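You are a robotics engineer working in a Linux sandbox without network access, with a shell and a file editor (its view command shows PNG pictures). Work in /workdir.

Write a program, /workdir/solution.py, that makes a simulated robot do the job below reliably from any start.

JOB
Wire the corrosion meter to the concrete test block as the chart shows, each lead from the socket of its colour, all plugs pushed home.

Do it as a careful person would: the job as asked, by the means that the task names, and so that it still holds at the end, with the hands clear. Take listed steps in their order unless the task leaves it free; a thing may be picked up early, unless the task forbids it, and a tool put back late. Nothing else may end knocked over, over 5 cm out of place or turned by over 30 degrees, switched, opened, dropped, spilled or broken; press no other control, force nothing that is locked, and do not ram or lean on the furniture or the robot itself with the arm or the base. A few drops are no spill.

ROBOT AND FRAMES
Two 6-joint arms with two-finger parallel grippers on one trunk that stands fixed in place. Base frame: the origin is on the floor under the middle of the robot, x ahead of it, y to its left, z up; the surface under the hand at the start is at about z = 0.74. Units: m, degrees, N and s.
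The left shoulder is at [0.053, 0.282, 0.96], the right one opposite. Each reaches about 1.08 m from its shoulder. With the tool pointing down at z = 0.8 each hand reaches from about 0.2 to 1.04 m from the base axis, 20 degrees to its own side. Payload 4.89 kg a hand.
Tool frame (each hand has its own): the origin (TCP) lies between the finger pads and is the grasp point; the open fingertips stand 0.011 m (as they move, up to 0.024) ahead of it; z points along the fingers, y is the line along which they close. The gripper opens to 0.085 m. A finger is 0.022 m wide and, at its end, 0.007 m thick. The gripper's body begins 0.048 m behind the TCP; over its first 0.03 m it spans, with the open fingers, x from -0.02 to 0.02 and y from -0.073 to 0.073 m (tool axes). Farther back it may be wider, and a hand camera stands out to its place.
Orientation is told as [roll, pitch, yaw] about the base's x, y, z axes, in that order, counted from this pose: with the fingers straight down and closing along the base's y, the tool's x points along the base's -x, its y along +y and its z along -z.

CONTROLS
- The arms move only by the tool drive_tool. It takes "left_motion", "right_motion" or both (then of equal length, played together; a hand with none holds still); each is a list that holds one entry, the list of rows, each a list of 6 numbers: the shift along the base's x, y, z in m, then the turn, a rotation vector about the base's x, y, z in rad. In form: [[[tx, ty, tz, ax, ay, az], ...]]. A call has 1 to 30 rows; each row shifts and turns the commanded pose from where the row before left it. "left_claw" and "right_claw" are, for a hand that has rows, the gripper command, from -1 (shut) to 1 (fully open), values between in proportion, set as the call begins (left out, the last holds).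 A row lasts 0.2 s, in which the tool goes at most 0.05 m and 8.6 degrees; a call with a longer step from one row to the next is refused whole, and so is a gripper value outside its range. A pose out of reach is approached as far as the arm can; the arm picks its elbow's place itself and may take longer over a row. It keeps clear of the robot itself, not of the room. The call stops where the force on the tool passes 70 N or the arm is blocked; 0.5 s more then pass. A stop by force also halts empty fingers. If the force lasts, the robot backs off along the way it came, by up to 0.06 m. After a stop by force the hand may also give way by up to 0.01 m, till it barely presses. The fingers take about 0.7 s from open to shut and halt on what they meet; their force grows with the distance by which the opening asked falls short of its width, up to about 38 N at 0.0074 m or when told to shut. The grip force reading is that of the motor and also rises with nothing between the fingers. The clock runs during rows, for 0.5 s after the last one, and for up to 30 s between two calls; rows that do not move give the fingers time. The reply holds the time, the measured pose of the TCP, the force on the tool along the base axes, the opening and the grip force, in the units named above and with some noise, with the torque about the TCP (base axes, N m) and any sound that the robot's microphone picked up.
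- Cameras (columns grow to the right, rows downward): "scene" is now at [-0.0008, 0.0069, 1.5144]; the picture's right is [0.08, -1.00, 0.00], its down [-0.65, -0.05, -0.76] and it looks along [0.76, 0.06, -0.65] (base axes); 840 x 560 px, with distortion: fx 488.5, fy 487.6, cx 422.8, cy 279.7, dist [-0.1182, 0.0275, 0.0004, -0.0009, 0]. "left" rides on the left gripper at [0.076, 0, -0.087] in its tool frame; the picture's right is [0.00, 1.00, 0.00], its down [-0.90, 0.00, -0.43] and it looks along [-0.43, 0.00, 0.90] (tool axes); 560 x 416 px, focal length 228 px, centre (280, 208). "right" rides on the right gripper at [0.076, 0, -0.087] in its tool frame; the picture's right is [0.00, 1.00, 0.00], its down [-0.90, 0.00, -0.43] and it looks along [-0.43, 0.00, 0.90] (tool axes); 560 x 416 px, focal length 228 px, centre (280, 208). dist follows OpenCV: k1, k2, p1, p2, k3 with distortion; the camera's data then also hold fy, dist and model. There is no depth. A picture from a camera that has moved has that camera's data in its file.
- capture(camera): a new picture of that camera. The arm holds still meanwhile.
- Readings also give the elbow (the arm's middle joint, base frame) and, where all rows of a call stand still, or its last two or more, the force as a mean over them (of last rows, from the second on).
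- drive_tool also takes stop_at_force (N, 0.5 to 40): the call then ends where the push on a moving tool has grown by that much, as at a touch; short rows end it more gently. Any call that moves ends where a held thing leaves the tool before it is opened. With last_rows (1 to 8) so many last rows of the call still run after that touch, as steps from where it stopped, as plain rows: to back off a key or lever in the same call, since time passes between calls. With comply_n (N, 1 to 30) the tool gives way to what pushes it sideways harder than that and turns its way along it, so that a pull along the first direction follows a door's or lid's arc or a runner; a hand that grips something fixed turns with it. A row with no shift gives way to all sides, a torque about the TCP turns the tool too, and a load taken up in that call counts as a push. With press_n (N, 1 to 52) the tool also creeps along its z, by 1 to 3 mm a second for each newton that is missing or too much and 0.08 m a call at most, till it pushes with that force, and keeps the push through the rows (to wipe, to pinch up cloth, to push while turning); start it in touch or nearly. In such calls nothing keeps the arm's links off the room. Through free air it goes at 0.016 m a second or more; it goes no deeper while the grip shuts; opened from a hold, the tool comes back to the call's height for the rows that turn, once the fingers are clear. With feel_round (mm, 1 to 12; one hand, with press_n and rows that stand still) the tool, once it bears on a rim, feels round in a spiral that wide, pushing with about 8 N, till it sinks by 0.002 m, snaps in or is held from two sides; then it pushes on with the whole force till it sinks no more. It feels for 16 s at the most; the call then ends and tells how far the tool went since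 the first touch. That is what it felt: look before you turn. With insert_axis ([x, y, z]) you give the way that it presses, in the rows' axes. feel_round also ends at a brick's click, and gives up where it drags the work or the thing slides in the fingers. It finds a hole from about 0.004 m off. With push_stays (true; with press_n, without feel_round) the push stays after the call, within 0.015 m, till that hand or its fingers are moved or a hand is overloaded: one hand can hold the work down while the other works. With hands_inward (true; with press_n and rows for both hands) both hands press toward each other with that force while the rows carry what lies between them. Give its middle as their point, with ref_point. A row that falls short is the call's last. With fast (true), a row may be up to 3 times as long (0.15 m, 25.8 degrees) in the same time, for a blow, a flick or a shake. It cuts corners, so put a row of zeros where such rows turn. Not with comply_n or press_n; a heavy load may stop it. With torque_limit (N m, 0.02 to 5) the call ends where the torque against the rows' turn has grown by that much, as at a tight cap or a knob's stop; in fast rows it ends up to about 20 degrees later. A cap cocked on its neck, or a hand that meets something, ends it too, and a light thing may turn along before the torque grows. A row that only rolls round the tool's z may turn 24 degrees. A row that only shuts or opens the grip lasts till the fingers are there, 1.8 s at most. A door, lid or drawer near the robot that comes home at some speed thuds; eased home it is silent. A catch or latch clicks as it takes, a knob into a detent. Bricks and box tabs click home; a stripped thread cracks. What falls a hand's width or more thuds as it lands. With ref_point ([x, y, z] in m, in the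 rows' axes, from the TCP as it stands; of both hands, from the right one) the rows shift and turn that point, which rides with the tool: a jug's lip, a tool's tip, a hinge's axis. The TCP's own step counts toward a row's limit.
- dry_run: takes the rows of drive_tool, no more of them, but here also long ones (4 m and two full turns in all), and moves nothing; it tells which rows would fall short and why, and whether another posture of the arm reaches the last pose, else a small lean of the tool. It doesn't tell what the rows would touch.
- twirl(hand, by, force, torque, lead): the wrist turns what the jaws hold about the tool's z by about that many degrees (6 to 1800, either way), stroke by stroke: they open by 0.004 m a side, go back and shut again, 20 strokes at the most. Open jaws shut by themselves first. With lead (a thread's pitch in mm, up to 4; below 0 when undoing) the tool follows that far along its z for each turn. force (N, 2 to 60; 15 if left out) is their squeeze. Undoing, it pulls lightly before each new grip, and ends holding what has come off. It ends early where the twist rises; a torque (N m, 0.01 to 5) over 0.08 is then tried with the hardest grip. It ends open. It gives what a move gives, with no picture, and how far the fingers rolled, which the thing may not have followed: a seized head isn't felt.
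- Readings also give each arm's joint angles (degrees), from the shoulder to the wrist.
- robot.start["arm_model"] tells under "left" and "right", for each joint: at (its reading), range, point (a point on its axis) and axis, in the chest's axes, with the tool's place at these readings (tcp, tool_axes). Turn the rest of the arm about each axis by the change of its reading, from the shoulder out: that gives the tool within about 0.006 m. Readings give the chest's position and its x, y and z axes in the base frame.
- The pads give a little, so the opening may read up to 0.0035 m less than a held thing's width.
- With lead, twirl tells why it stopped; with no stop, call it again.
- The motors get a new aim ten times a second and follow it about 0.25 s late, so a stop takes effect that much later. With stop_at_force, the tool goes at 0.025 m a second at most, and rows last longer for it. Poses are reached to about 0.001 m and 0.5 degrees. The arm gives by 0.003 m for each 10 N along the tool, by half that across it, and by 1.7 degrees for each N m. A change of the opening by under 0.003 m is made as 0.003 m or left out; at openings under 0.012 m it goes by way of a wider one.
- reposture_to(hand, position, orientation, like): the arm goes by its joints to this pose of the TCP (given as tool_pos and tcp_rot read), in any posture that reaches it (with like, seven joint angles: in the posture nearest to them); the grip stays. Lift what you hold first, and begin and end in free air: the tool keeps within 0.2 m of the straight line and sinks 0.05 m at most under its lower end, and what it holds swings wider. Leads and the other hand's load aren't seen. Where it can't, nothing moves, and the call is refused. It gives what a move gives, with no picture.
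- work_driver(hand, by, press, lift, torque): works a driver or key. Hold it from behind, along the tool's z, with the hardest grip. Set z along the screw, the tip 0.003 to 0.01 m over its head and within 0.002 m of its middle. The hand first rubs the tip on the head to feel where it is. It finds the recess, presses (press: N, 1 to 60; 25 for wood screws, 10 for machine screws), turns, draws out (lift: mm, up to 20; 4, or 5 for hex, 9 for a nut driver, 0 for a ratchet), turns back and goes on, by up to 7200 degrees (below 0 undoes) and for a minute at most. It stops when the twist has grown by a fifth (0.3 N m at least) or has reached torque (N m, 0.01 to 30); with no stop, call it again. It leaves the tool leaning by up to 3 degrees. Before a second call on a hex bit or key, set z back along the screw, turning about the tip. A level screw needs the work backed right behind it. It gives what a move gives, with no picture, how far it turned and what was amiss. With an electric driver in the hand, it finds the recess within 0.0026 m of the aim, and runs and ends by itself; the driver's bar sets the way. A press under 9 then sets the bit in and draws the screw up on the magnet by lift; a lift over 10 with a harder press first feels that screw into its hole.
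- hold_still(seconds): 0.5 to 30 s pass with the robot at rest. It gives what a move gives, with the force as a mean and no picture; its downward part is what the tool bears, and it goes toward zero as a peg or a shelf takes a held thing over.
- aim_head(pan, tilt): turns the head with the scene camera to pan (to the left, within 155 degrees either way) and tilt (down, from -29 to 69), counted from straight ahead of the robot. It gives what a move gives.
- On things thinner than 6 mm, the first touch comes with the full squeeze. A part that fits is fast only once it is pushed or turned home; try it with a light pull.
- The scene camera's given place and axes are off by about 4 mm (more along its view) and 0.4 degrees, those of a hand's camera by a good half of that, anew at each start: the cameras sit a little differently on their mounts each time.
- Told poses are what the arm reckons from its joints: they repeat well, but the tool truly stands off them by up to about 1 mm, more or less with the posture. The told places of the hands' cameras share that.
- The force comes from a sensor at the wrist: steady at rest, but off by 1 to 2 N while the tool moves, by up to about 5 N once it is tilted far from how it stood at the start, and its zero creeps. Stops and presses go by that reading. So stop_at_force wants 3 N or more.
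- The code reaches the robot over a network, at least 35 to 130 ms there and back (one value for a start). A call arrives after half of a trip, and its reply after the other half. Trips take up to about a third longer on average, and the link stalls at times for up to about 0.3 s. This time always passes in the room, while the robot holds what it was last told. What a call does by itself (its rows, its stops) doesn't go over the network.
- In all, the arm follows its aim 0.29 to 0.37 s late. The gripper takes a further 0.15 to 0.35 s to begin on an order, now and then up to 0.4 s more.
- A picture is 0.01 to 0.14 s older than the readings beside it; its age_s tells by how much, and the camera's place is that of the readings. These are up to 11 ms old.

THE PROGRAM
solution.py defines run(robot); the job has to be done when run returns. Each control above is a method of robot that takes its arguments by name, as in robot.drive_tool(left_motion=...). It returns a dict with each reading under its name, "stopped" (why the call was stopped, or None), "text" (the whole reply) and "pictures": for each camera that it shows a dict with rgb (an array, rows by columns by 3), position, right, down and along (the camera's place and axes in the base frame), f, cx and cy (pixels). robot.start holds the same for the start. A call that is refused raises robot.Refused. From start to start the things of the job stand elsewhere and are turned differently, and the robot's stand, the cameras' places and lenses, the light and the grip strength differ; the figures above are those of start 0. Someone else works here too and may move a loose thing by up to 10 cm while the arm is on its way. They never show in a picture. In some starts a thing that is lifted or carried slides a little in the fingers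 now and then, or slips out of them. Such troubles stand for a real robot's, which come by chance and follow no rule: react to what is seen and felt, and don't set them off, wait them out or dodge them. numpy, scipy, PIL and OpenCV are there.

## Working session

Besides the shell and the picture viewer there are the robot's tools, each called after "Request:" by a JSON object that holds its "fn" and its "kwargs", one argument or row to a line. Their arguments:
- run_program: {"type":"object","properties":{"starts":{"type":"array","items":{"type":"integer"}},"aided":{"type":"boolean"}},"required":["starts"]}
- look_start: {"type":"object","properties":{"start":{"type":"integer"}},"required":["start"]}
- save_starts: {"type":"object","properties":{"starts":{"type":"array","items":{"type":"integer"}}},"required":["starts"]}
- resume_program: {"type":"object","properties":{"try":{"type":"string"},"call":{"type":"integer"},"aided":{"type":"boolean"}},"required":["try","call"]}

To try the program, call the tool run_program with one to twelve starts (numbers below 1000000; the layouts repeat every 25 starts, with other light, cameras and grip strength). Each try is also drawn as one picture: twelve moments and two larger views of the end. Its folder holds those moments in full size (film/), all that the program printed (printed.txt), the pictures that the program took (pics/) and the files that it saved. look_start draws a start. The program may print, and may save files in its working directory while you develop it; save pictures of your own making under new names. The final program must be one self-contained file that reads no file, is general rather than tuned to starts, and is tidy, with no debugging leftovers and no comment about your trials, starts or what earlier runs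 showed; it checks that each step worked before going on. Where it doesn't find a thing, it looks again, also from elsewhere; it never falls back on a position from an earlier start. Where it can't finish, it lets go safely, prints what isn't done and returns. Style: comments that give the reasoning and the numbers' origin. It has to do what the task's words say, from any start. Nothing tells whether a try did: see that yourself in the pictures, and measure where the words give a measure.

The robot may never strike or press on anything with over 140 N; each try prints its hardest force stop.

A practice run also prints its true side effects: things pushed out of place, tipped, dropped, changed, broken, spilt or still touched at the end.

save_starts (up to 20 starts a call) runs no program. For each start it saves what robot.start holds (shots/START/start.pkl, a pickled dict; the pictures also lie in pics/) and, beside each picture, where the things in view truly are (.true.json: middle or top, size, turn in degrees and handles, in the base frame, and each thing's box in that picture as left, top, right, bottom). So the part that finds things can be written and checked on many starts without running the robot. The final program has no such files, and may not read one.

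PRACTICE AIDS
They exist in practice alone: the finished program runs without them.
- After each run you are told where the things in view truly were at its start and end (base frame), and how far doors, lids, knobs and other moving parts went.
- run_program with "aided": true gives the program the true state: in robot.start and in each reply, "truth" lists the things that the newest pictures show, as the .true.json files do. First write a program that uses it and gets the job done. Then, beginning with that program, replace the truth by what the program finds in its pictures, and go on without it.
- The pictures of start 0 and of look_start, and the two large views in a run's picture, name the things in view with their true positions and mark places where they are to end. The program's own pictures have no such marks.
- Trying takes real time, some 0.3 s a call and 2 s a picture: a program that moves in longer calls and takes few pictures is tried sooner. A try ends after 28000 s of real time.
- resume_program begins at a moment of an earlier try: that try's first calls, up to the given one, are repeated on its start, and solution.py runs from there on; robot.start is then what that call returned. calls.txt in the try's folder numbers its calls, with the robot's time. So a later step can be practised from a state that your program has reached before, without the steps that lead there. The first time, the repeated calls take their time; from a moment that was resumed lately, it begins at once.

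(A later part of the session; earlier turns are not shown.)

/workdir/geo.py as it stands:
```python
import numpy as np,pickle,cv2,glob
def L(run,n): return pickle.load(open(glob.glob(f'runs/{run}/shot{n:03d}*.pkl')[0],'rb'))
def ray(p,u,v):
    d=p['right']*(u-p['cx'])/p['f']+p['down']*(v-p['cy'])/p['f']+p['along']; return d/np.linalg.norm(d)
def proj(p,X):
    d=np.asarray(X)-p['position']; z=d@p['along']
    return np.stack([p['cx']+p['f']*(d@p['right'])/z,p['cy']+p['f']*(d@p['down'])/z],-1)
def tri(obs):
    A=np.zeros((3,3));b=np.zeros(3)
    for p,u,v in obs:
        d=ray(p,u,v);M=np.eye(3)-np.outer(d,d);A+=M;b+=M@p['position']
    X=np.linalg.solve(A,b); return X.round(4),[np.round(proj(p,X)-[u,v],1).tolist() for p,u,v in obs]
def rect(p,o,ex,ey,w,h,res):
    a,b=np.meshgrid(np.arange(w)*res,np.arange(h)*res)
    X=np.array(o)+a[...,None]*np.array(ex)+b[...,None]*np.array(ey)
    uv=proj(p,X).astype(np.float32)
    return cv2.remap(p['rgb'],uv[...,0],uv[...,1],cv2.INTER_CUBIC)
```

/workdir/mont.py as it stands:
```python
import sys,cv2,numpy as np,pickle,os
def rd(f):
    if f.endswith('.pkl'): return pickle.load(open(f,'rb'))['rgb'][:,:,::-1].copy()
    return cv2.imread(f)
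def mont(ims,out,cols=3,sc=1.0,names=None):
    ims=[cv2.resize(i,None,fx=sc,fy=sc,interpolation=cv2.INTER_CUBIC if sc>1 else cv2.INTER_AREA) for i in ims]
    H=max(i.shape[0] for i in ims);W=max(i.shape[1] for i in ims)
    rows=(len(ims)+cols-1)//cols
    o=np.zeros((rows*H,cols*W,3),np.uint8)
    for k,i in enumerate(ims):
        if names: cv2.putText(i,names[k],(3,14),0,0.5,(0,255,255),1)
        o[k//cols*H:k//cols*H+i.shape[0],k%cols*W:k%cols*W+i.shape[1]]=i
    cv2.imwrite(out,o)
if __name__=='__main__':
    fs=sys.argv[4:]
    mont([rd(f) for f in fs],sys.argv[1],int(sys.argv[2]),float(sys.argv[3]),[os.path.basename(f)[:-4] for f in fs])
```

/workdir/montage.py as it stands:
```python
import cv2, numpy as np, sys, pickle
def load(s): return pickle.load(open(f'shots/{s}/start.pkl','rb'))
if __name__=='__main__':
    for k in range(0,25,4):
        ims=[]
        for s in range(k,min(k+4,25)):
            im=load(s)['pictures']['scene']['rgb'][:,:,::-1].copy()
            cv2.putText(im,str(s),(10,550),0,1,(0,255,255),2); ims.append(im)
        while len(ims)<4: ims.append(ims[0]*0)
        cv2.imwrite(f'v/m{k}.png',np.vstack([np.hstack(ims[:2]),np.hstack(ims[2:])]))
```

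```bash
cd /workdir; d=$(ls -d runs/* | tail -1); cat $d/printed.txt | sed 's/ J \[.*//'; python3 mont.py v/a.png 3 1 $d/shot*left*.pkl;  python3 mont.py v/b.png 2 1 $d/shot*scene*.pkl
```

```text
a t 3.1 [0.6797, 0.3996, 0.8494] [-0.1, -0.1, 90.1] F [-0.3, -0.2, 0.6] T [0.02, -0.06, 0.0] w 0.023 0.0
zero t 3.9 [0.6796, 0.3996, 0.8492] [-0.1, -0.2, 90.0] F [0.2, 0.0, -0.2] T [-0.01, 0.01, 0.01] w 0.023 0.2
zero t 4.8 [0.6796, 0.3996, 0.8492] [-0.1, -0.2, 90.0] F [-0.1, 0.0, 0.1] T [-0.01, -0.02, 0.01] w 0.023 0.1
zero t 5.6 [0.6796, 0.3996, 0.8492] [-0.1, -0.2, 90.0] F [0.0, 0.1, -0.1] T [-0.01, -0.02, 0.0] w 0.023 0.0
zero t 6.5 [0.6796, 0.3996, 0.8492] [-0.1, -0.2, 90.0] F [-0.2, -0.1, -0.1] T [0.01, -0.04, 0.01] w 0.023 0.1
+.5 t 7.3 [0.6805, 0.3996, 0.8493] [-0.1, -0.2, 90.0] F [0.1, -0.2, -0.1] T [0.02, -0.01, 0.01] w 0.0226 0.0
+.5 t 8.2 [0.6806, 0.3996, 0.8493] [-0.1, -0.2, 90.0] F [-0.1, 0.0, -0.2] T [-0.02, -0.03, 0.01] w 0.0226 0.1
+.5 t 9.1 [0.6814, 0.3998, 0.8492] [-0.1, -0.2, 90.0] F [-0.2, -0.2, -0.2] T [0.01, -0.04, 0.01] w 0.0226 0.0
+.5 t 9.9 [0.6815, 0.3998, 0.8492] [-0.1, -0.2, 90.0] F [-0.1, -0.3, -0.2] T [0.03, -0.04, 0.01] w 0.0226 0.1
hold t 11.4 [0.6815, 0.3998, 0.8492] [-0.1, -0.2, 90.0] F [-0.2, -0.2, -0.6] T [0.02, -0.05, 0.02] w 0.0226 0.1
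b t 12.5 [0.6605, 0.3998, 0.7757] [0.2, 0.3, 90.0] F [-0.1, 0.5, 0.4] T [-0.08, -0.02, 0.02] w 0.0226 0.1
STOP drive_tool stopped in row 8 (left hand): the force on the tool changed by as much as was asked; the commanded pose now lies on the row's line, as far along as the tool got
touch t 14.7 [0.6605, 0.4001, 0.7641] [0.2, 0.3, 90.0] F [-0.2, 0.4, 1.6] T [-0.09, -0.03, 0.02] w 0.0226 0.1
t: 14.7
left_tool_pos: [0.6605, 0.4001, 0.7641]
left_tcp_rot: [0.2, 0.3, 90.0]
left_wrist_force: [-0.2, 0.4, 1.6]
left_torque: [-0.09, -0.03, 0.02]
left_width: 0.0226
left_gripper_force: 0.1
left_joint angles: [-11.1, 34.4, 0.0, 106.6, 140.7, 89.7, 78.9]
left_elbow: [0.2971, 0.4589, 1.3111]
right_to
b t 16.0 [0.6598, 0.4002, 0.785] [-0.1, -20.0, 90.0] F [-0.6, 0.0, -0.2] T [-0.02, -0.08, -0.02] w 0.023 0.0
STOP drive_tool stopped in row 11 (left hand): the force on the tool changed by as much as was asked; the commanded pose now lies on the row's line, as far along as the tool got
touch t 18.8 [0.6599, 0.3998, 0.7661] [-0.1, -20.1, 90.0] F [-0.9, -0.4, 1.6] T [-0.1, -0.13, -0.03] w 0.023 0.0
b t 19.9 [0.6997, 0.4, 0.8201] [0.0, -20.1, 90.0] F [-0.7, -0.2, -0.2] T [-0.02, -0.11, -0.05] w 0.0226 0.1
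pre t 21.1 [0.716, 0.3296, 0.8062] [0.0, -20.0, 86.3] F [-0.8, 0.8, 0.3] T [-0.18, -0.12, -0.05] w 0.0226 0.0
at t 22.4 [0.7164, 0.3302, 0.768] [-0.1, -20.0, 85.8] F [-0.4, 0.2, 0.4] T [-0.09, -0.06, -0.02] w 0.0226 0.1
shut t 23.9 [0.7165, 0.3302, 0.768] [-0.1, -20.0, 85.8] F [-0.2, 0.0, 0.6] T [-0.07, -0.07, -0.03] w 0.0129 38.3
up t 25.6 [0.716, 0.3304, 0.8363] [0.0, -20.0, 85.8] F [-0.7, -0.3, -0.4] T [-0.01, -0.1, -0.04] w 0.0129 38.2
[[0.717, 0.343, 0.815], [0.657, -0.235, 0.746], [0.818, 0.351, 0.746], [0.747, -0.231, 0.746], [0.64, 0.142, 0.746], [0.648, -0.444, 0.746], [0.702, 0.257, 0.746], [0.723, -0.327, 0.746]]
front t 28.8 [0.7459, 0.1597, 0.831] [0.0, -19.9, -0.1] F [0.8, 1.2, -0.4] T [-0.16, 0.08, -0.05] w 0.0133 37.9
[[0.759, 0.16, 0.809], [0.657, -0.235, 0.746], [0.818, 0.351, 0.746], [0.747, -0.231, 0.746], [0.63, 0.142, 0.746], [0.648, -0.444, 0.746], [0.702, 0.257, 0.746], [0.723, -0.327, 0.746]]
near t 30.0 [0.7691, 0.1606, 0.8105] [0.0, -19.9, 0.0] F [0.4, -0.1, -0.5] T [0.01, 0.03, 0.02] w 0.0133 37.6
[[0.782, 0.161, 0.789], [0.657, -0.235, 0.746], [0.818, 0.351, 0.746], [0.747, -0.231, 0.746], [0.63, 0.142, 0.746], [0.648, -0.444, 0.746], [0.702, 0.257, 0.746], [0.723, -0.327, 0.746]]
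push t 31.3 [0.771, 0.1604, 0.8104] [0.0, -19.9, 0.0] F [0.7, -0.1, -0.8] T [0.01, 0.05, 0.01] w 0.0133 37.7
push t 32.5 [0.7729, 0.1605, 0.8104] [0.0, -19.9, 0.0] F [0.2, 0.2, -0.7] T [-0.04, -0.02, -0.01] w 0.0133 37.8
push t 33.8 [0.7752, 0.1598, 0.8104] [0.0, -19.9, 0.0] F [0.2, 0.6, -0.1] T [-0.09, 0.01, -0.02] w 0.0129 37.8
[[0.788, 0.16, 0.789], [0.656, -0.236, 0.746], [0.818, 0.351, 0.746], [0.747, -0.231, 0.746], [0.63, 0.142, 0.746], [0.648, -0.444, 0.746], [0.702, 0.257, 0.746], [0.723, -0.327, 0.746]]
push t 35.1 [0.7772, 0.16, 0.8102] [0.0, -19.9, 0.0] F [0.0, 0.3, -0.6] T [-0.06, -0.06, 0.0] w 0.0129 37.9
push t 36.4 [0.779, 0.1596, 0.8109] [0.0, -20.0, -0.1] F [-0.8, -1.1, 1.3] T [-0.14, -0.06, -0.1] w 0.0129 37.8
push t 37.6 [0.7814, 0.1598, 0.8111] [-0.1, -20.0, -0.2] F [-1.5, -1.5, 1.6] T [-0.24, -0.09, -0.19] w 0.0129 38.3
[[0.794, 0.16, 0.79], [0.655, -0.237, 0.746], [0.818, 0.351, 0.746], [0.747, -0.231, 0.746], [0.63, 0.142, 0.746], [0.648, -0.444, 0.746], [0.702, 0.257, 0.746], [0.723, -0.327, 0.746]]
push t 38.9 [0.7826, 0.1596, 0.8112] [0.0, -20.0, -0.1] F [-2.5, -0.2, 2.0] T [-0.21, -0.1, -0.12] w 0.0129 37.8
push t 40.2 [0.7844, 0.1597, 0.8113] [0.0, -19.9, -0.1] F [-3.4, -0.4, 2.4] T [-0.16, -0.06, -0.08] w 0.0129 37.8
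push t 41.4 [0.7863, 0.1595, 0.8112] [0.0, -19.9, -0.1] F [-4.1, 0.1, 2.1] T [-0.24, -0.2, -0.11] w 0.0129 38.3
[[0.799, 0.16, 0.79], [0.655, -0.237, 0.746], [0.818, 0.351, 0.746], [0.747, -0.231, 0.746], [0.63, 0.142, 0.746], [0.648, -0.444, 0.746], [0.702, 0.257, 0.746], [0.723, -0.327, 0.746]]
push t 42.7 [0.7881, 0.1595, 0.8114] [0.0, -19.9, -0.1] F [-3.6, -0.5, 2.0] T [-0.14, -0.04, -0.09] w 0.0129 38.0
push t 44.0 [0.7893, 0.1595, 0.8113] [0.0, -19.8, -0.1] F [-6.7, -0.7, 2.3] T [-0.07, -0.03, -0.06] w 0.0129 38.1
push t 45.2 [0.7902, 0.1596, 0.8114] [0.0, -19.6, -0.1] F [-9.3, 0.2, 2.5] T [-0.16, 0.09, -0.07] w 0.0129 38.2
[[0.803, 0.16, 0.79], [0.655, -0.238, 0.746], [0.818, 0.351, 0.746], [0.747, -0.231, 0.746], [0.63, 0.142, 0.746], [0.648, -0.444, 0.746], [0.702, 0.257, 0.746], [0.723, -0.327, 0.746]]
push t 46.5 [0.7921, 0.1596, 0.8117] [0.0, -19.5, -0.1] F [-10.7, 0.1, 3.4] T [-0.18, 0.11, -0.07] w 0.0129 38.0
push t 47.8 [0.7944, 0.1596, 0.8114] [0.0, -19.5, -0.1] F [-10.6, -0.5, 3.8] T [-0.14, 0.1, -0.07] w 0.0129 37.7
push t 49.0 [0.7949, 0.1596, 0.8114] [0.0, -19.5, -0.1] F [-13.9, 0.2, 4.3] T [-0.15, 0.11, -0.08] w 0.0129 38.1
[[0.808, 0.16, 0.79], [0.655, -0.238, 0.746], [0.818, 0.351, 0.746], [0.747, -0.231, 0.746], [0.63, 0.142, 0.746], [0.648, -0.444, 0.746], [0.702, 0.257, 0.746], [0.723, -0.327, 0.746]]
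push t 50.4 [0.795, 0.1596, 0.8116] [0.1, -19.3, -0.1] F [-22.0, 0.9, 5.3] T [-0.16, 0.11, -0.06] w 0.0129 38.1
[[0.808, 0.16, 0.79], [0.655, -0.238, 0.746], [0.818, 0.351, 0.746], [0.747, -0.231, 0.746], [0.63, 0.142, 0.746], [0.648, -0.444, 0.746], [0.702, 0.257, 0.746], [0.723, -0.327, 0.746]]
open t 52.5 [0.7949, 0.1596, 0.8115] [0.0, -19.4, -0.1] F [0.6, 1.0, -0.4] T [-0.16, 0.05, -0.04] w 0.0242 0.0
```

View /workdir/v/a.png

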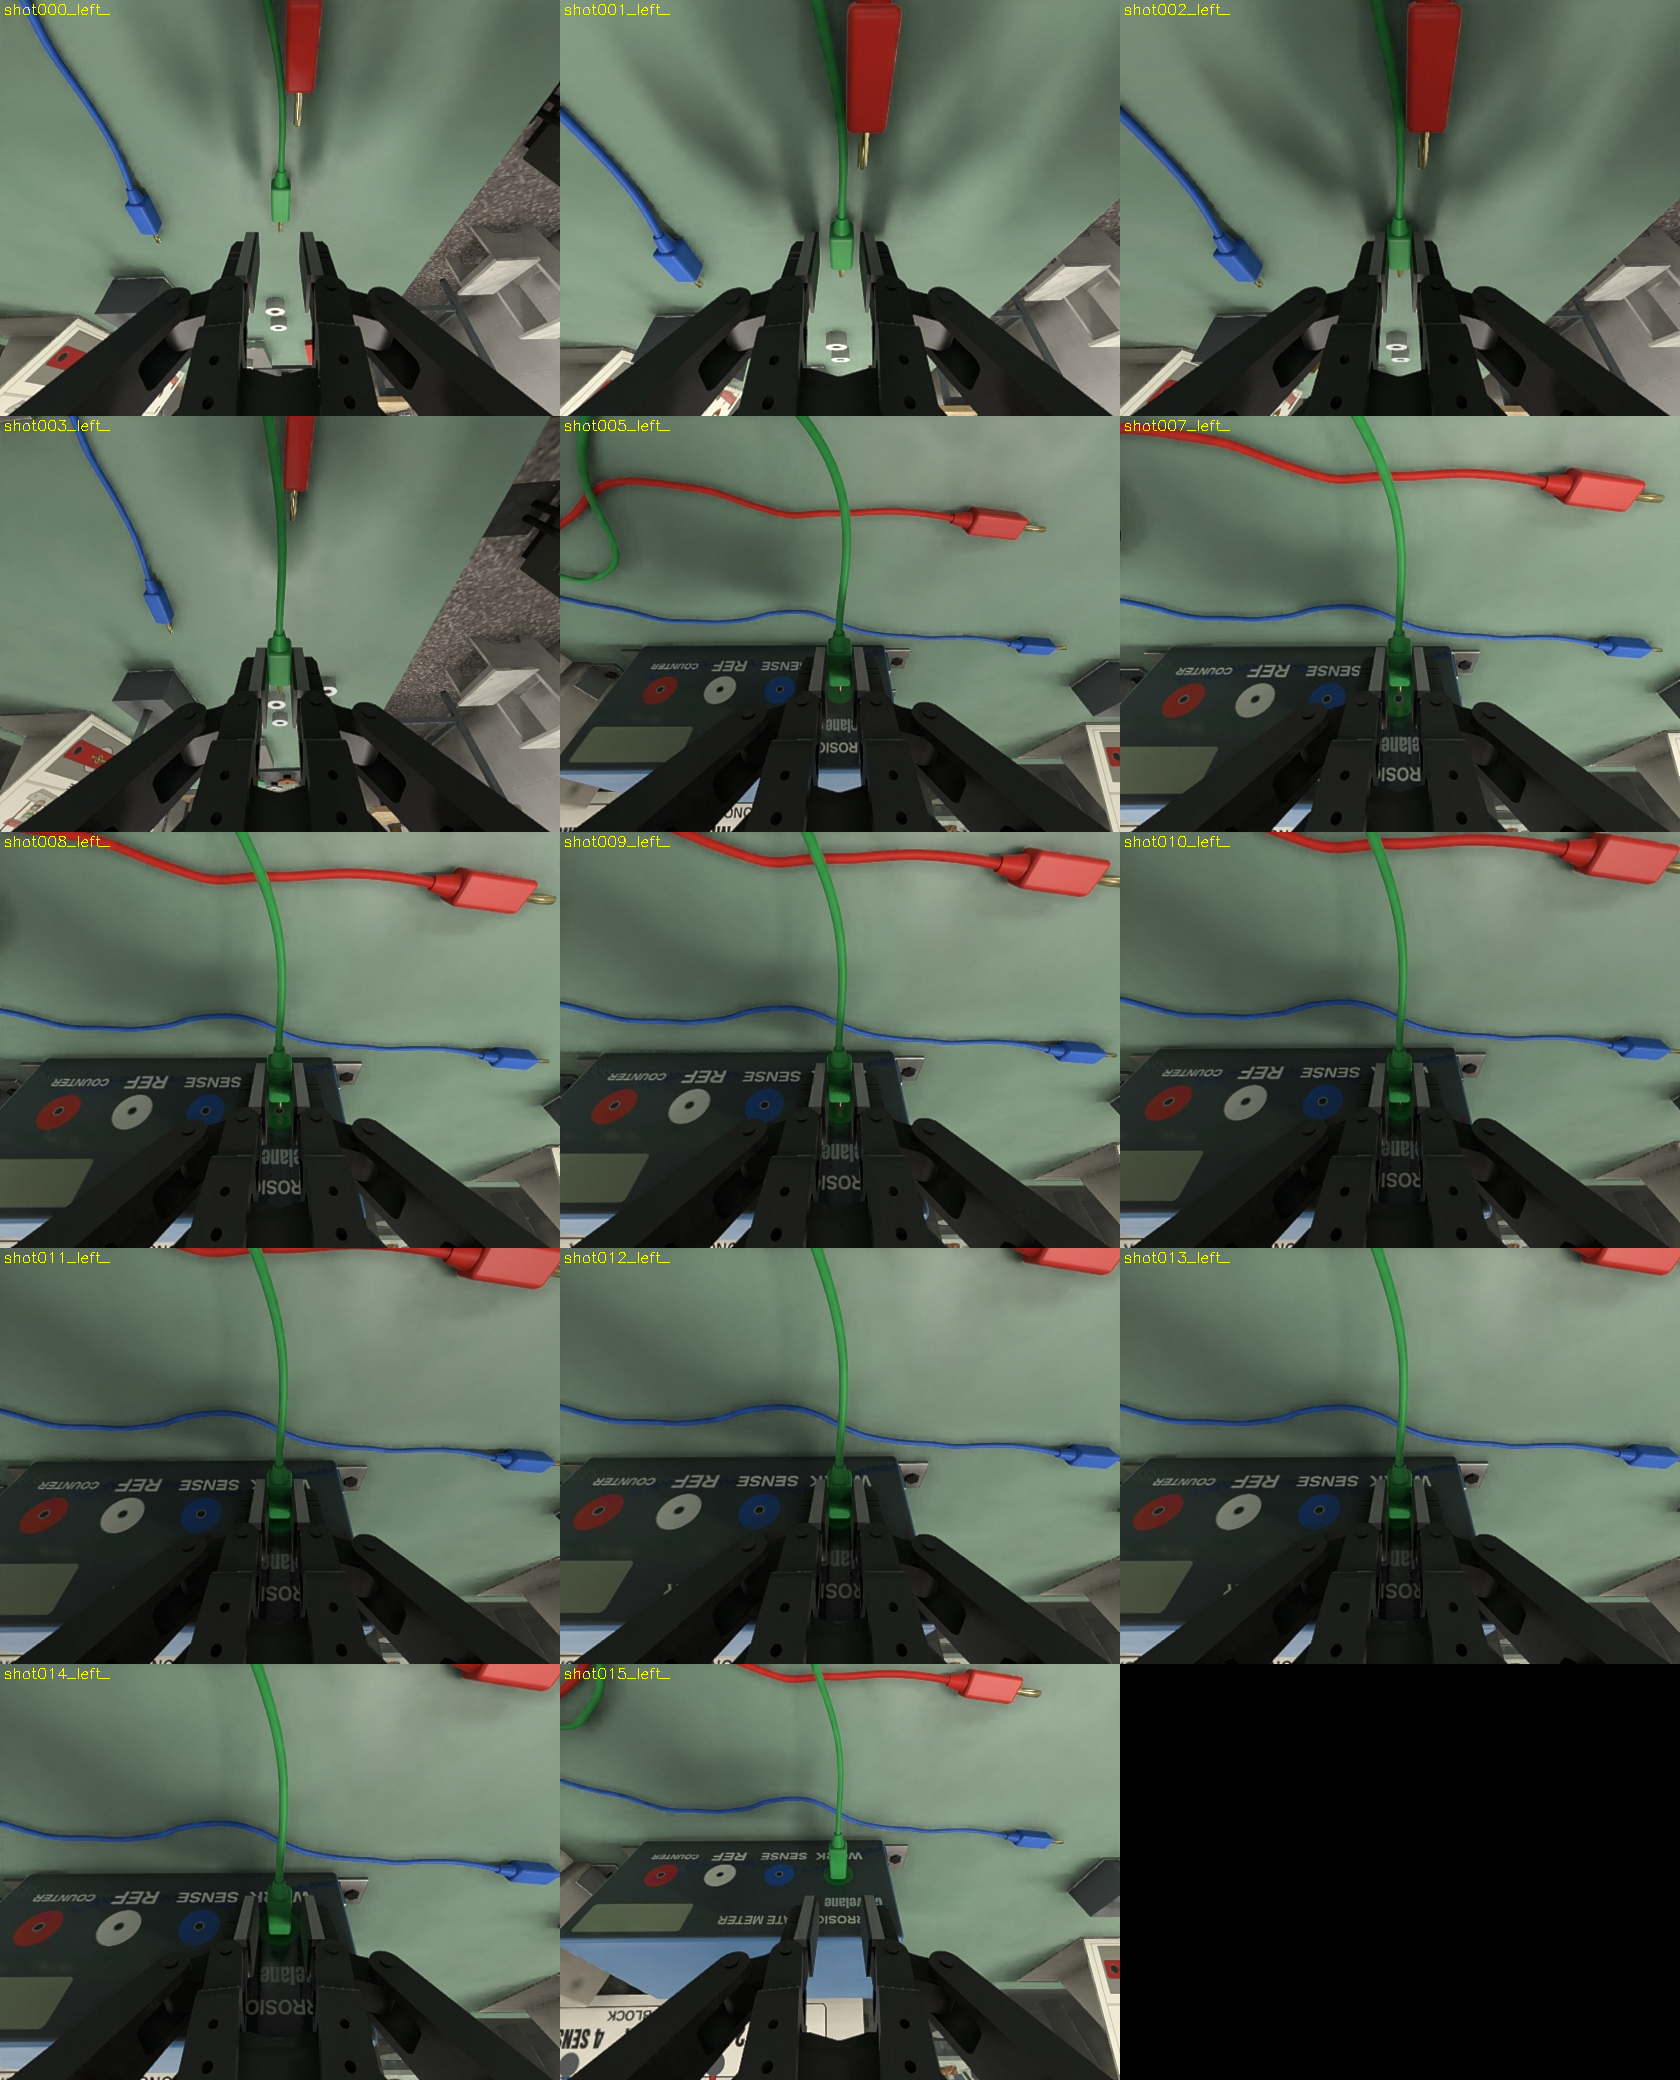

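View /workdir/runs/005_start0/film.png

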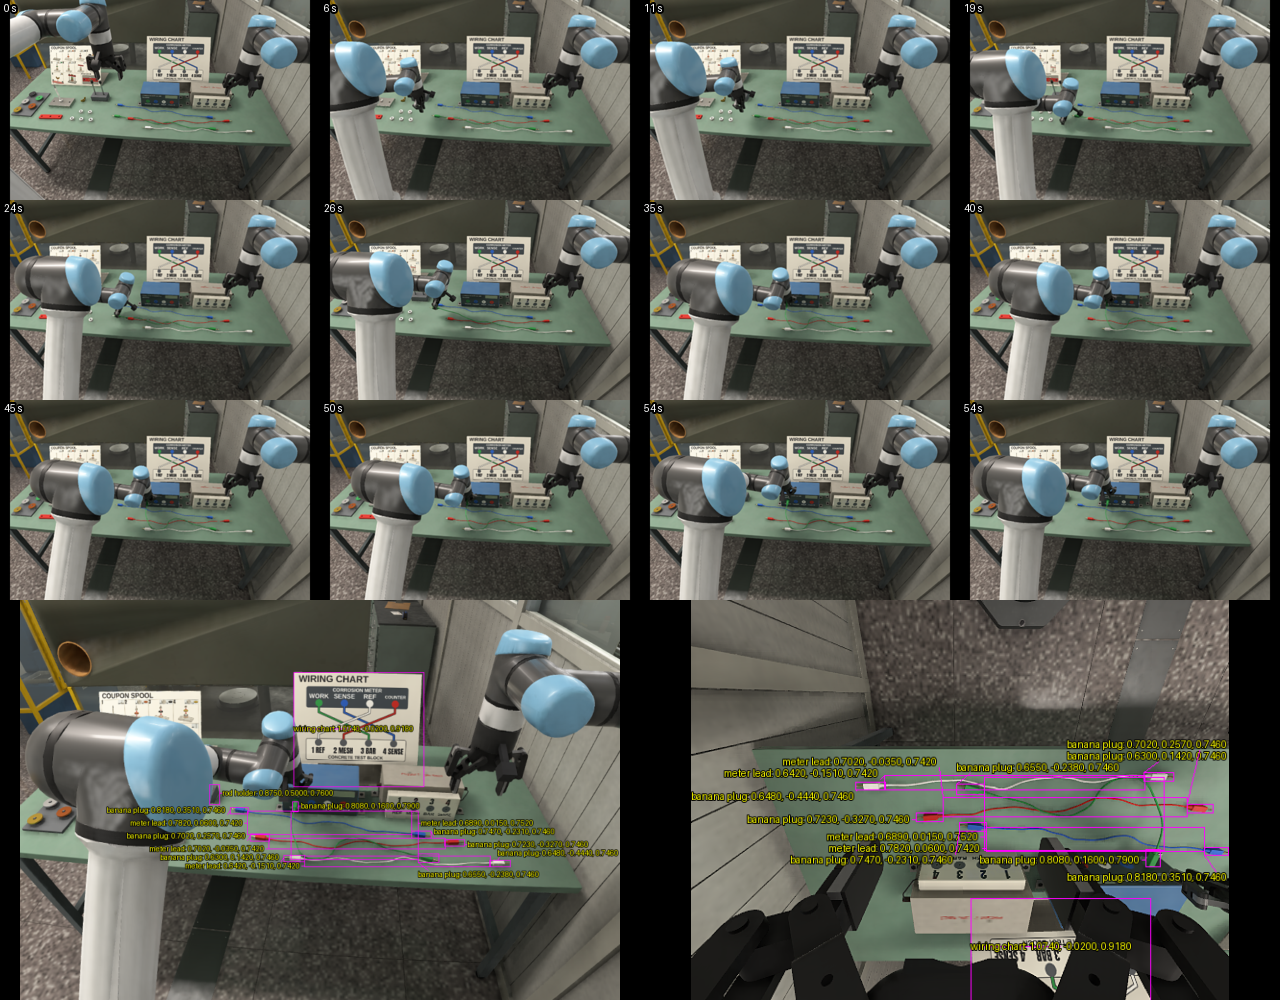

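```bash
cd /workdir; cat > top.py <<'E'
from geo import *
from montage import load
from mont import mont
ims=[]
for s in range(25):
    d=load(s); res=0.0025
    a=rect(d['pictures']['left'],(1.0,0.7,0.746),(0,-1,0),(-1,0,0),560,200,res)
    b=rect(d['pictures']['right'],(1.0,0.7,0.746),(0,-1,0),(-1,0,0),560,200,res)
    ym=(d['left_tool_pos'][1]+d['right_tool_pos'][1])/2
    k=int((0.7-ym)/res); a[:,k:]=b[:,k:]
    for x in (0.6,0.7,0.8,0.9):
        for y in np.arange(-0.6,0.7,0.1): cv2.circle(a,(int((0.7-y)/res),int((1-x)/res)),1,(255,255,0),-1)
    ims.append(a[:,:,::-1].copy())
mont(ims,'v/a.png',3,1,[str(i) for i in range(25)])
E
python3 top.py
```

```text
(no output)
```

View /workdir/v/a.png

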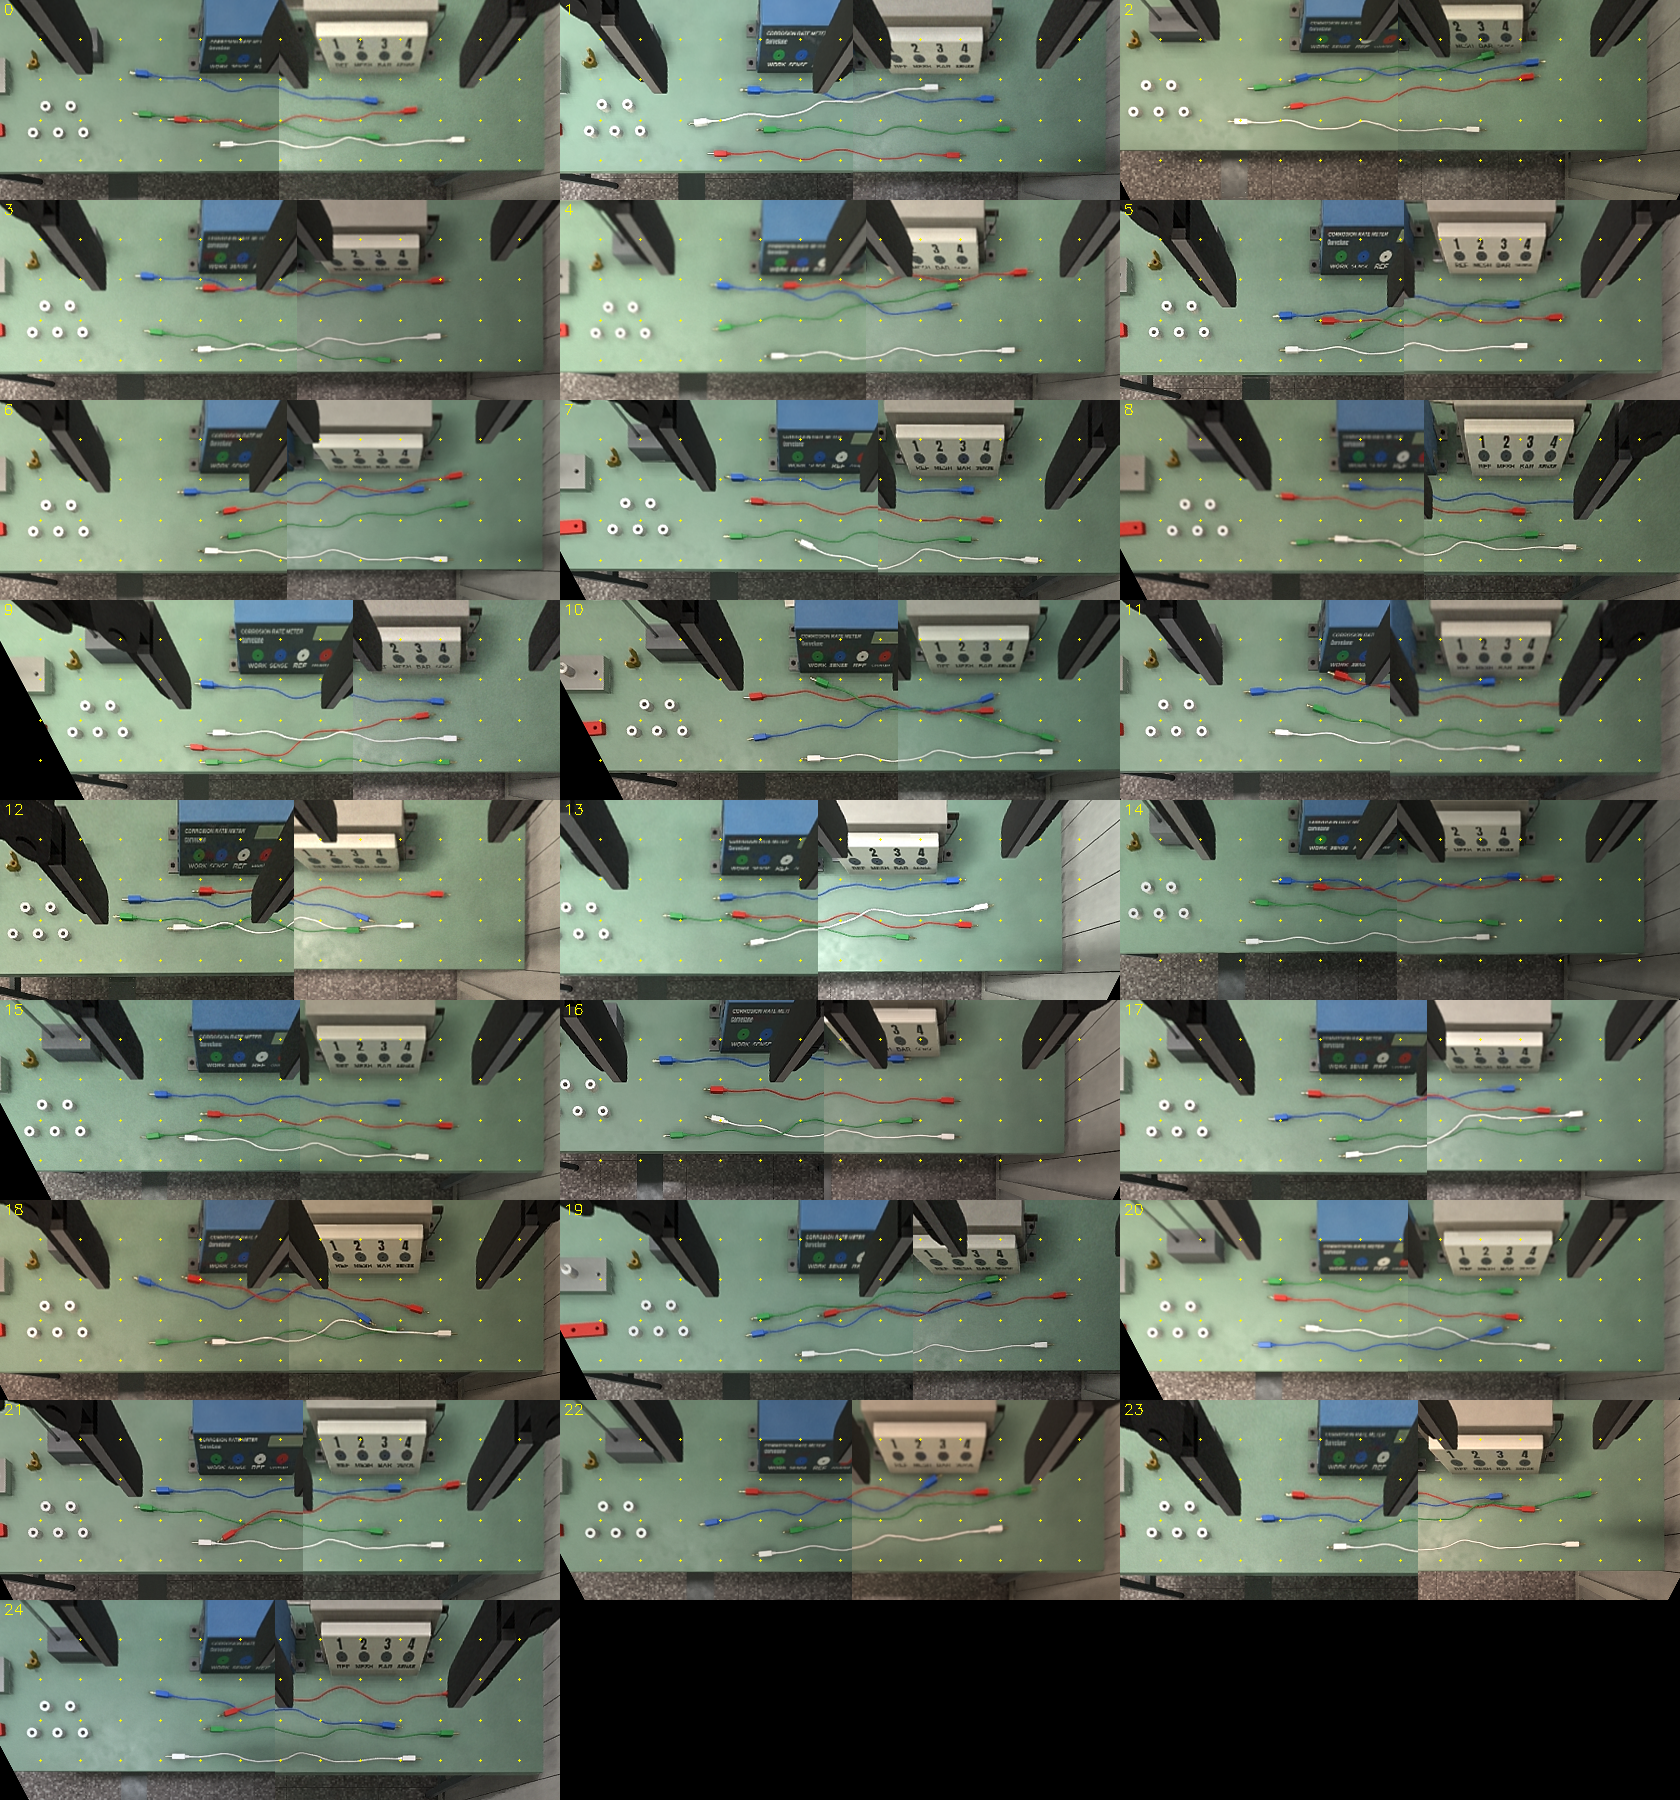

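```bash
cd /workdir; cat > base.py <<'E'
import numpy as np, cv2, pickle
from scipy.spatial.transform import Rotation as Rot
R0=np.diag([-1.,1.,-1.])
def rot(yaw=0,tilt=0,roll=0):
    return (Rot.from_euler('z',yaw,degrees=True)*Rot.from_euler('y',-tilt,degrees=True)*Rot.from_euler('x',roll,degrees=True)).as_matrix()@R0
Z=[0]*6
class Bot:
    def __init__(s,robot):
        s.r=robot; s.last=robot.start; s.n=0; s.aim={h:s.pose(h) for h in('left','right')}
    def pose(s,h):
        return np.array(s.last[h+'_tool_pos'],float), Rot.from_euler('xyz',s.last[h+'_tcp_rot'],degrees=True).as_matrix()@R0
    def call(s,name,**k):
        s.last=getattr(s.r,name)(**k)
        if s.last['stopped']: print('STOP',name,s.last['stopped'])
        extra=[l for l in s.last['text'].split('\n') if not l.startswith(('t:','left_','right_','chest','head','left joints','right joints'))]
        if extra and not s.last['stopped']: print('EXTRA',extra)
        return s.last
    def rows(s,h,rs,claw=None,**k):
        a={h+'_motion':[[list(map(float,r)) for r in rs]]}
        if claw is not None: a[h+'_claw']=claw
        s.call('drive_tool',**a,**k)
        p,R=s.aim[h]
        for r in rs: p=p+np.array(r[:3]); R=Rot.from_rotvec(r[3:]).as_matrix()@R
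        s.aim[h]=s.pose(h) if s.last['stopped'] or 'press_n' in k else (p,R)
    def move(s,h,p,R=None,step=0.04,claw=None,settle=0,**k):
        p0,Ra=s.aim[h]
        if R is None: R=Ra
        d=np.array(p)-p0; rv=Rot.from_matrix(R@Ra.T).as_rotvec()
        n=int(max(1,np.ceil(np.linalg.norm(d)/step),np.ceil(np.degrees(np.linalg.norm(rv))/8)))
        rows=[list(map(float,np.r_[d/n,rv/n]))]*n+[[0.]*6]*settle
        while rows:
            s.rows(h,rows[:30],claw,**k); rows=rows[30:]
            if s.last['stopped']: break
        return s.last
    def shot(s,c,tag=''):
        r=s.r.capture(camera=c)
        pic=dict(r['pictures'][c]); pic['read']={k:v for k,v in s.last.items() if k not in('pictures',)}; pic['truth']=r.get('truth')
        pickle.dump(pic,open(f'shot{s.n:03d}_{c}_{tag}.pkl','wb')); s.n+=1
        return pic
    def show(s,h,tag=''):
        l=s.last
        print(tag,'t',l['t'],l[h+'_tool_pos'],l[h+'_tcp_rot'],'F',l[h+'_wrist_force'],'T',l[h+'_torque'],'w',l[h+'_width'],l[h+'_gripper_force'])
def claw(w): return 2*w/0.085-1
def trueplug(truth,near):
    c=min((np.array(t['centre']) for t in truth if t['name']=='banana plug'),key=lambda c:np.linalg.norm(c[:2]-near[:2]))
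    ends=[np.array(e) for t in truth if t['name']=='meter lead' for e in t['corners']]
    e=min(ends,key=lambda e:abs(np.linalg.norm(e-c)-0.028))
    d=c-e; return c,np.degrees(np.arctan2(d[1],d[0]))
def dirv(yaw): return np.array([np.cos(np.radians(yaw)),np.sin(np.radians(yaw)),0])
E
cat base.py > solution.py; cat >> solution.py <<'E'
def run(robot):
    b=Bot(robot)
    T=robot.start['truth']
    for h,near in (('right',(0.801,-0.223)),('left',(0.809,0.156))):
        c,yaw=trueplug(T,np.array(near)); print(c,yaw)
        body=c-0.004*dirv(yaw); body[2]=0.7465
        head=yaw-90 if yaw>0 else yaw+90
        R=rot(head,30)
        g=body-R[:,2]*(0.0225+0.0048)+R[:,0]*0.003
        b.move(h,g-R[:,2]*0.15,R,claw=claw(0.044)); 
        b.move(h,g-R[:,2]*0.03,R,settle=1); b.show(h,'pre'); b.shot(h)
        b.move(h,g,R,step=0.005,stop_at_force=5); b.show(h,'at'); b.shot(h)
        b.rows(h,[Z],claw=-1); b.show(h,'shut'); b.shot(h)
        b.move(h,g+[0,0,0.015],step=0.01); b.show(h,'up')
        b.move(h,g+[-0.05 if h=='left' else -0.08,0,0.015],step=0.02); b.show(h,'back'); b.shot(h)
        b.move(h,b.aim[h][0]-[0,0,0.014],step=0.005,stop_at_force=4); b.show(h,'down')
        b.rows(h,[Z],claw=claw(0.044))
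        b.move(h,b.aim[h][0]+[0,0,0.06]); p=b.shot(h)
        c,yaw=trueplug(p['truth'],b.aim[h][0]+[0.02,0,0]); print('now',c,yaw)
        if h=='right': b.move(h,(0.6,-0.35,1.0),rot())
    # socket tolerance with the red plug
    T=p['truth']; c,yaw=trueplug(T,np.array([0.727,0.208])); print(c,yaw)
    R=rot(yaw,13); d=dirv(yaw)
    tip=0.0235
    g=c-0.007*d; g[2]=0.74+0.0045+0.011*np.sin(np.radians(13)); g=g-R[:,2]*tip
    b.move(h,g+[0,0,0.12],R,claw=claw(0.024))
    b.move(h,g+[0,0,0.04],R,settle=1); b.shot(h)
    b.move(h,g,R,step=0.005,stop_at_force=5); b.show(h,'at')
    b.rows(h,[Z],claw=-1); b.show(h,'shut'); b.shot(h)
    p0,R1=b.pose(h); c[2]=0.7465
    tipT=R1.T@(c+0.03*d-p0); print('tip in tool',tipT)
    b.move(h,g+[0,0,0.15]); b.shot(h)
    R=rot(0,13); S=np.array([0.82,0.160,0.79])
    b.move(h,S-R@tipT+[-0.04,0,0.1],R)
    b.move(h,S-R@tipT+[-0.02,0,0],R,settle=1); p=b.shot(h); print(trueplug(p['truth'],S))
    for off in ((0.002,0),(-0.003,0),(0,0.002),(0,-0.003),(0,0.004)):
        o=np.array([0,off[0],off[1]])
        b.move(h,S-R@tipT+o+[-0.005,0,0],R,settle=1); p=b.shot(h); print('OFF',off,trueplug(p['truth'],S))
        b.move(h,S-R@tipT+o+[0.007,0,0],R,step=0.001,stop_at_force=7); b.show(h,'probe'); p=b.shot(h); print(trueplug(p['truth'],S))
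        if off!=(0,0.004): b.move(h,S-R@tipT+o+[-0.005,0,0],R,step=0.004); b.show(h,'out')
    b.rows(h,[Z]*3,press_n=25,feel_round=5,insert_axis=[1,0,0]); b.show(h,'feel'); print(b.last['text'][:200]); p=b.shot(h); print(trueplug(p['truth'],S))
    for i in range(10):
        b.rows(h,[[0.002,0,0,0,0,0],Z,Z]); b.show(h,'push')
        if b.last[h+'_wrist_force'][0]<-50: break
    p=b.shot(h); print(trueplug(p['truth'],S))
    b.rows(h,[Z],claw=claw(0.024)); b.move(h,b.pose(h)[0]+[-0.02,0,0.06]); b.shot(h)
E
```

```text
(no output)
```

Request:
{"fn": "run_program", "kwargs": {
  "starts": [11],
  "aided": true
}}

```text
start 11: the program ran to its end; ended at 90 s after 80 calls; force stops 0; side effects: none; picture: runs/006_start11/film.png
truly, at the start (base frame, m): meter lead middle [0.683, -0.079, 0.742]; banana plug middle [0.727, 0.208, 0.746], turned 50.0 degrees; banana plug middle [0.679, -0.372, 0.746], turned 73.0 degrees; meter lead middle [0.785, 0.069, 0.742]; banana plug middle [0.77, 0.362, 0.746], turned 68.0 degrees; banana plug middle [0.801, -0.223, 0.746], turned 81.0 degrees; meter lead middle [0.649, 0.008, 0.742]; banana plug middle [0.668, 0.301, 0.746], turned 58.0 degrees; banana plug middle [0.632, -0.284, 0.746], turned 87.0 degrees; meter lead middle [0.763, -0.134, 0.743]; banana plug middle [0.809, 0.156, 0.747], turned -108.0 degrees; banana plug middle [0.745, -0.426, 0.746], turned 105.0 degrees; spool spacer middle [0.67, 0.491, 0.747], turned 90.0 degrees; guard rod middle [0.876, 0.471, 0.818], turned 90.0 degrees; spool spacer middle [0.735, 0.522, 0.747], turned 90.0 degrees; spool spacer middle [0.67, 0.553, 0.747], turned 90.0 degrees
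truly, at the end (base frame, m): meter lead middle [0.684, -0.046, 0.752]; banana plug middle [0.808, 0.16, 0.79], turned 119.0 degrees; banana plug middle [0.681, -0.332, 0.746], turned 136.0 degrees; meter lead middle [0.763, 0.066, 0.743]; banana plug middle [0.77, 0.359, 0.746], turned 96.0 degrees; banana plug middle [0.719, -0.224, 0.746], turned 35.0 degrees; meter lead middle [0.649, 0.008, 0.742]; banana plug middle [0.668, 0.301, 0.746], turned 56.0 degrees; banana plug middle [0.632, -0.284, 0.746], turned 88.0 degrees; meter lead middle [0.754, -0.135, 0.742]; banana plug middle [0.755, 0.157, 0.746], turned 36.0 degrees; banana plug middle [0.745, -0.426, 0.746], turned 140.0 degrees; guard rod middle [0.876, 0.471, 0.818], turned 90.0 degrees; rod holder middle [0.875, 0.5, 0.76], turned -90.0 degrees; guard rod middle [0.876, 0.53, 0.818], turned 90.0 degrees; spool spacer middle [0.735, 0.522, 0.747], turned 90.0 degrees
pped in row 10 (left hand): the force on the tool changed by as much as was asked; the commanded pose now lies on the row's line, as far along as the tool got
probe t 61.8 [0.7794, 0.1607, 0.8128] [0.0, -13.4, -0.4] F [0.0, -0.4, 0.5] T [0.13, 0.03, 0.05] w 0.0129 34.2
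(array([0.791, 0.16 , 0.789]), np.float64(0.0))
out t 63.1 [0.7741, 0.1598, 0.8103] [-0.1, -12.8, 0.1] F [0.4, -0.6, -0.2] T [0.13, 0.04, 0.02] w 0.0129 33.1
OFF (0, 0.004) (array([0.786, 0.159, 0.794]), np.float64(0.0))
STOP drive_tool stopped in row 10 (left hand): the force on the tool changed by as much as was asked; the commanded pose now lies on the row's line, as far along as the tool got
probe t 66.7 [0.7786, 0.16, 0.8168] [-0.1, -12.9, 0.1] F [-0.8, -0.7, 0.3] T [0.12, 0.04, 0.01] w 0.0129 34.4
(array([0.79 , 0.159, 0.793]), np.float64(0.0))
STOP drive_tool stopped in row 3 (left hand): it sank and bears again, or is held from two sides; the commanded pose is now the measured one
feel t 73.6 [0.7916, 0.1607, 0.815] [0.0, -10.0, 0.6] F [-2.8, 0.4, -0.6] T [0.05, -0.04, -0.01] w 0.0129 33.7
t: 73.6
left_tool_pos: [0.7916, 0.1607, 0.815]
left_tcp_rot: [0.0, -10.0, 0.6]
left_wrist_force: [-2.8, 0.4, -0.6]
left_mean force: [-9.53, -0.07, 0.42]
left_torque: [0.05, -0.04, -0.01]
left_width: 0
(array([0.802, 0.16 , 0.791]), np.float64(2.0454084888872277))
push t 74.9 [0.7916, 0.1606, 0.8151] [0.0, -9.9, 0.6] F [-8.5, 1.4, 0.8] T [0.06, 0.0, 0.01] w 0.0129 33.3
push t 76.2 [0.7918, 0.1606, 0.8152] [0.1, -9.6, 0.6] F [-14.4, 2.5, 1.2] T [0.09, 0.06, 0.03] w 0.0129 33.8
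push t 77.5 [0.7918, 0.1606, 0.8152] [0.1, -9.5, 0.6] F [-20.5, 2.7, 2.2] T [0.08, -0.01, 0.04] w 0.0129 33.8
push t 78.8 [0.792, 0.1605, 0.8152] [0.2, -9.2, 0.6] F [-27.9, 3.5, 2.8] T [0.21, 0.17, 0.08] w 0.0129 34.3
push t 80.2 [0.7922, 0.1605, 0.8152] [0.2, -8.9, 0.6] F [-32.1, 3.5, 4.1] T [0.19, 0.24, 0.06] w 0.0129 33.9
EXTRA ['heard: snap']
push t 81.5 [0.7982, 0.1608, 0.8145] [0.2, -9.1, 0.5] F [-18.9, 2.9, 1.2] T [0.15, 0.31, 0.0] w 0.0129 33.9
push t 82.8 [0.7983, 0.1608, 0.8145] [0.3, -9.0, 0.4] F [-26.7, 3.7, 4.0] T [0.21, 0.33, -0.03] w 0.0129 33.7
push t 84.1 [0.7984, 0.1608, 0.8146] [0.3, -8.8, 0.4] F [-31.6, 4.4, 4.7] T [0.1, 0.3, -0.04] w 0.0129 33.5
push t 85.4 [0.7988, 0.1606, 0.8149] [0.3, -8.3, 0.4] F [-38.1, 4.8, 6.0] T [0.22, 0.5, -0.01] w 0.0129 33.9
push t 86.7 [0.7994, 0.1605, 0.8142] [0.3, -8.0, 0.4] F [-40.3, 4.5, 4.9] T [0.2, 0.66, -0.01] w 0.0129 33.7
(array([0.808, 0.16 , 0.79 ]), np.float64(0.0))
```

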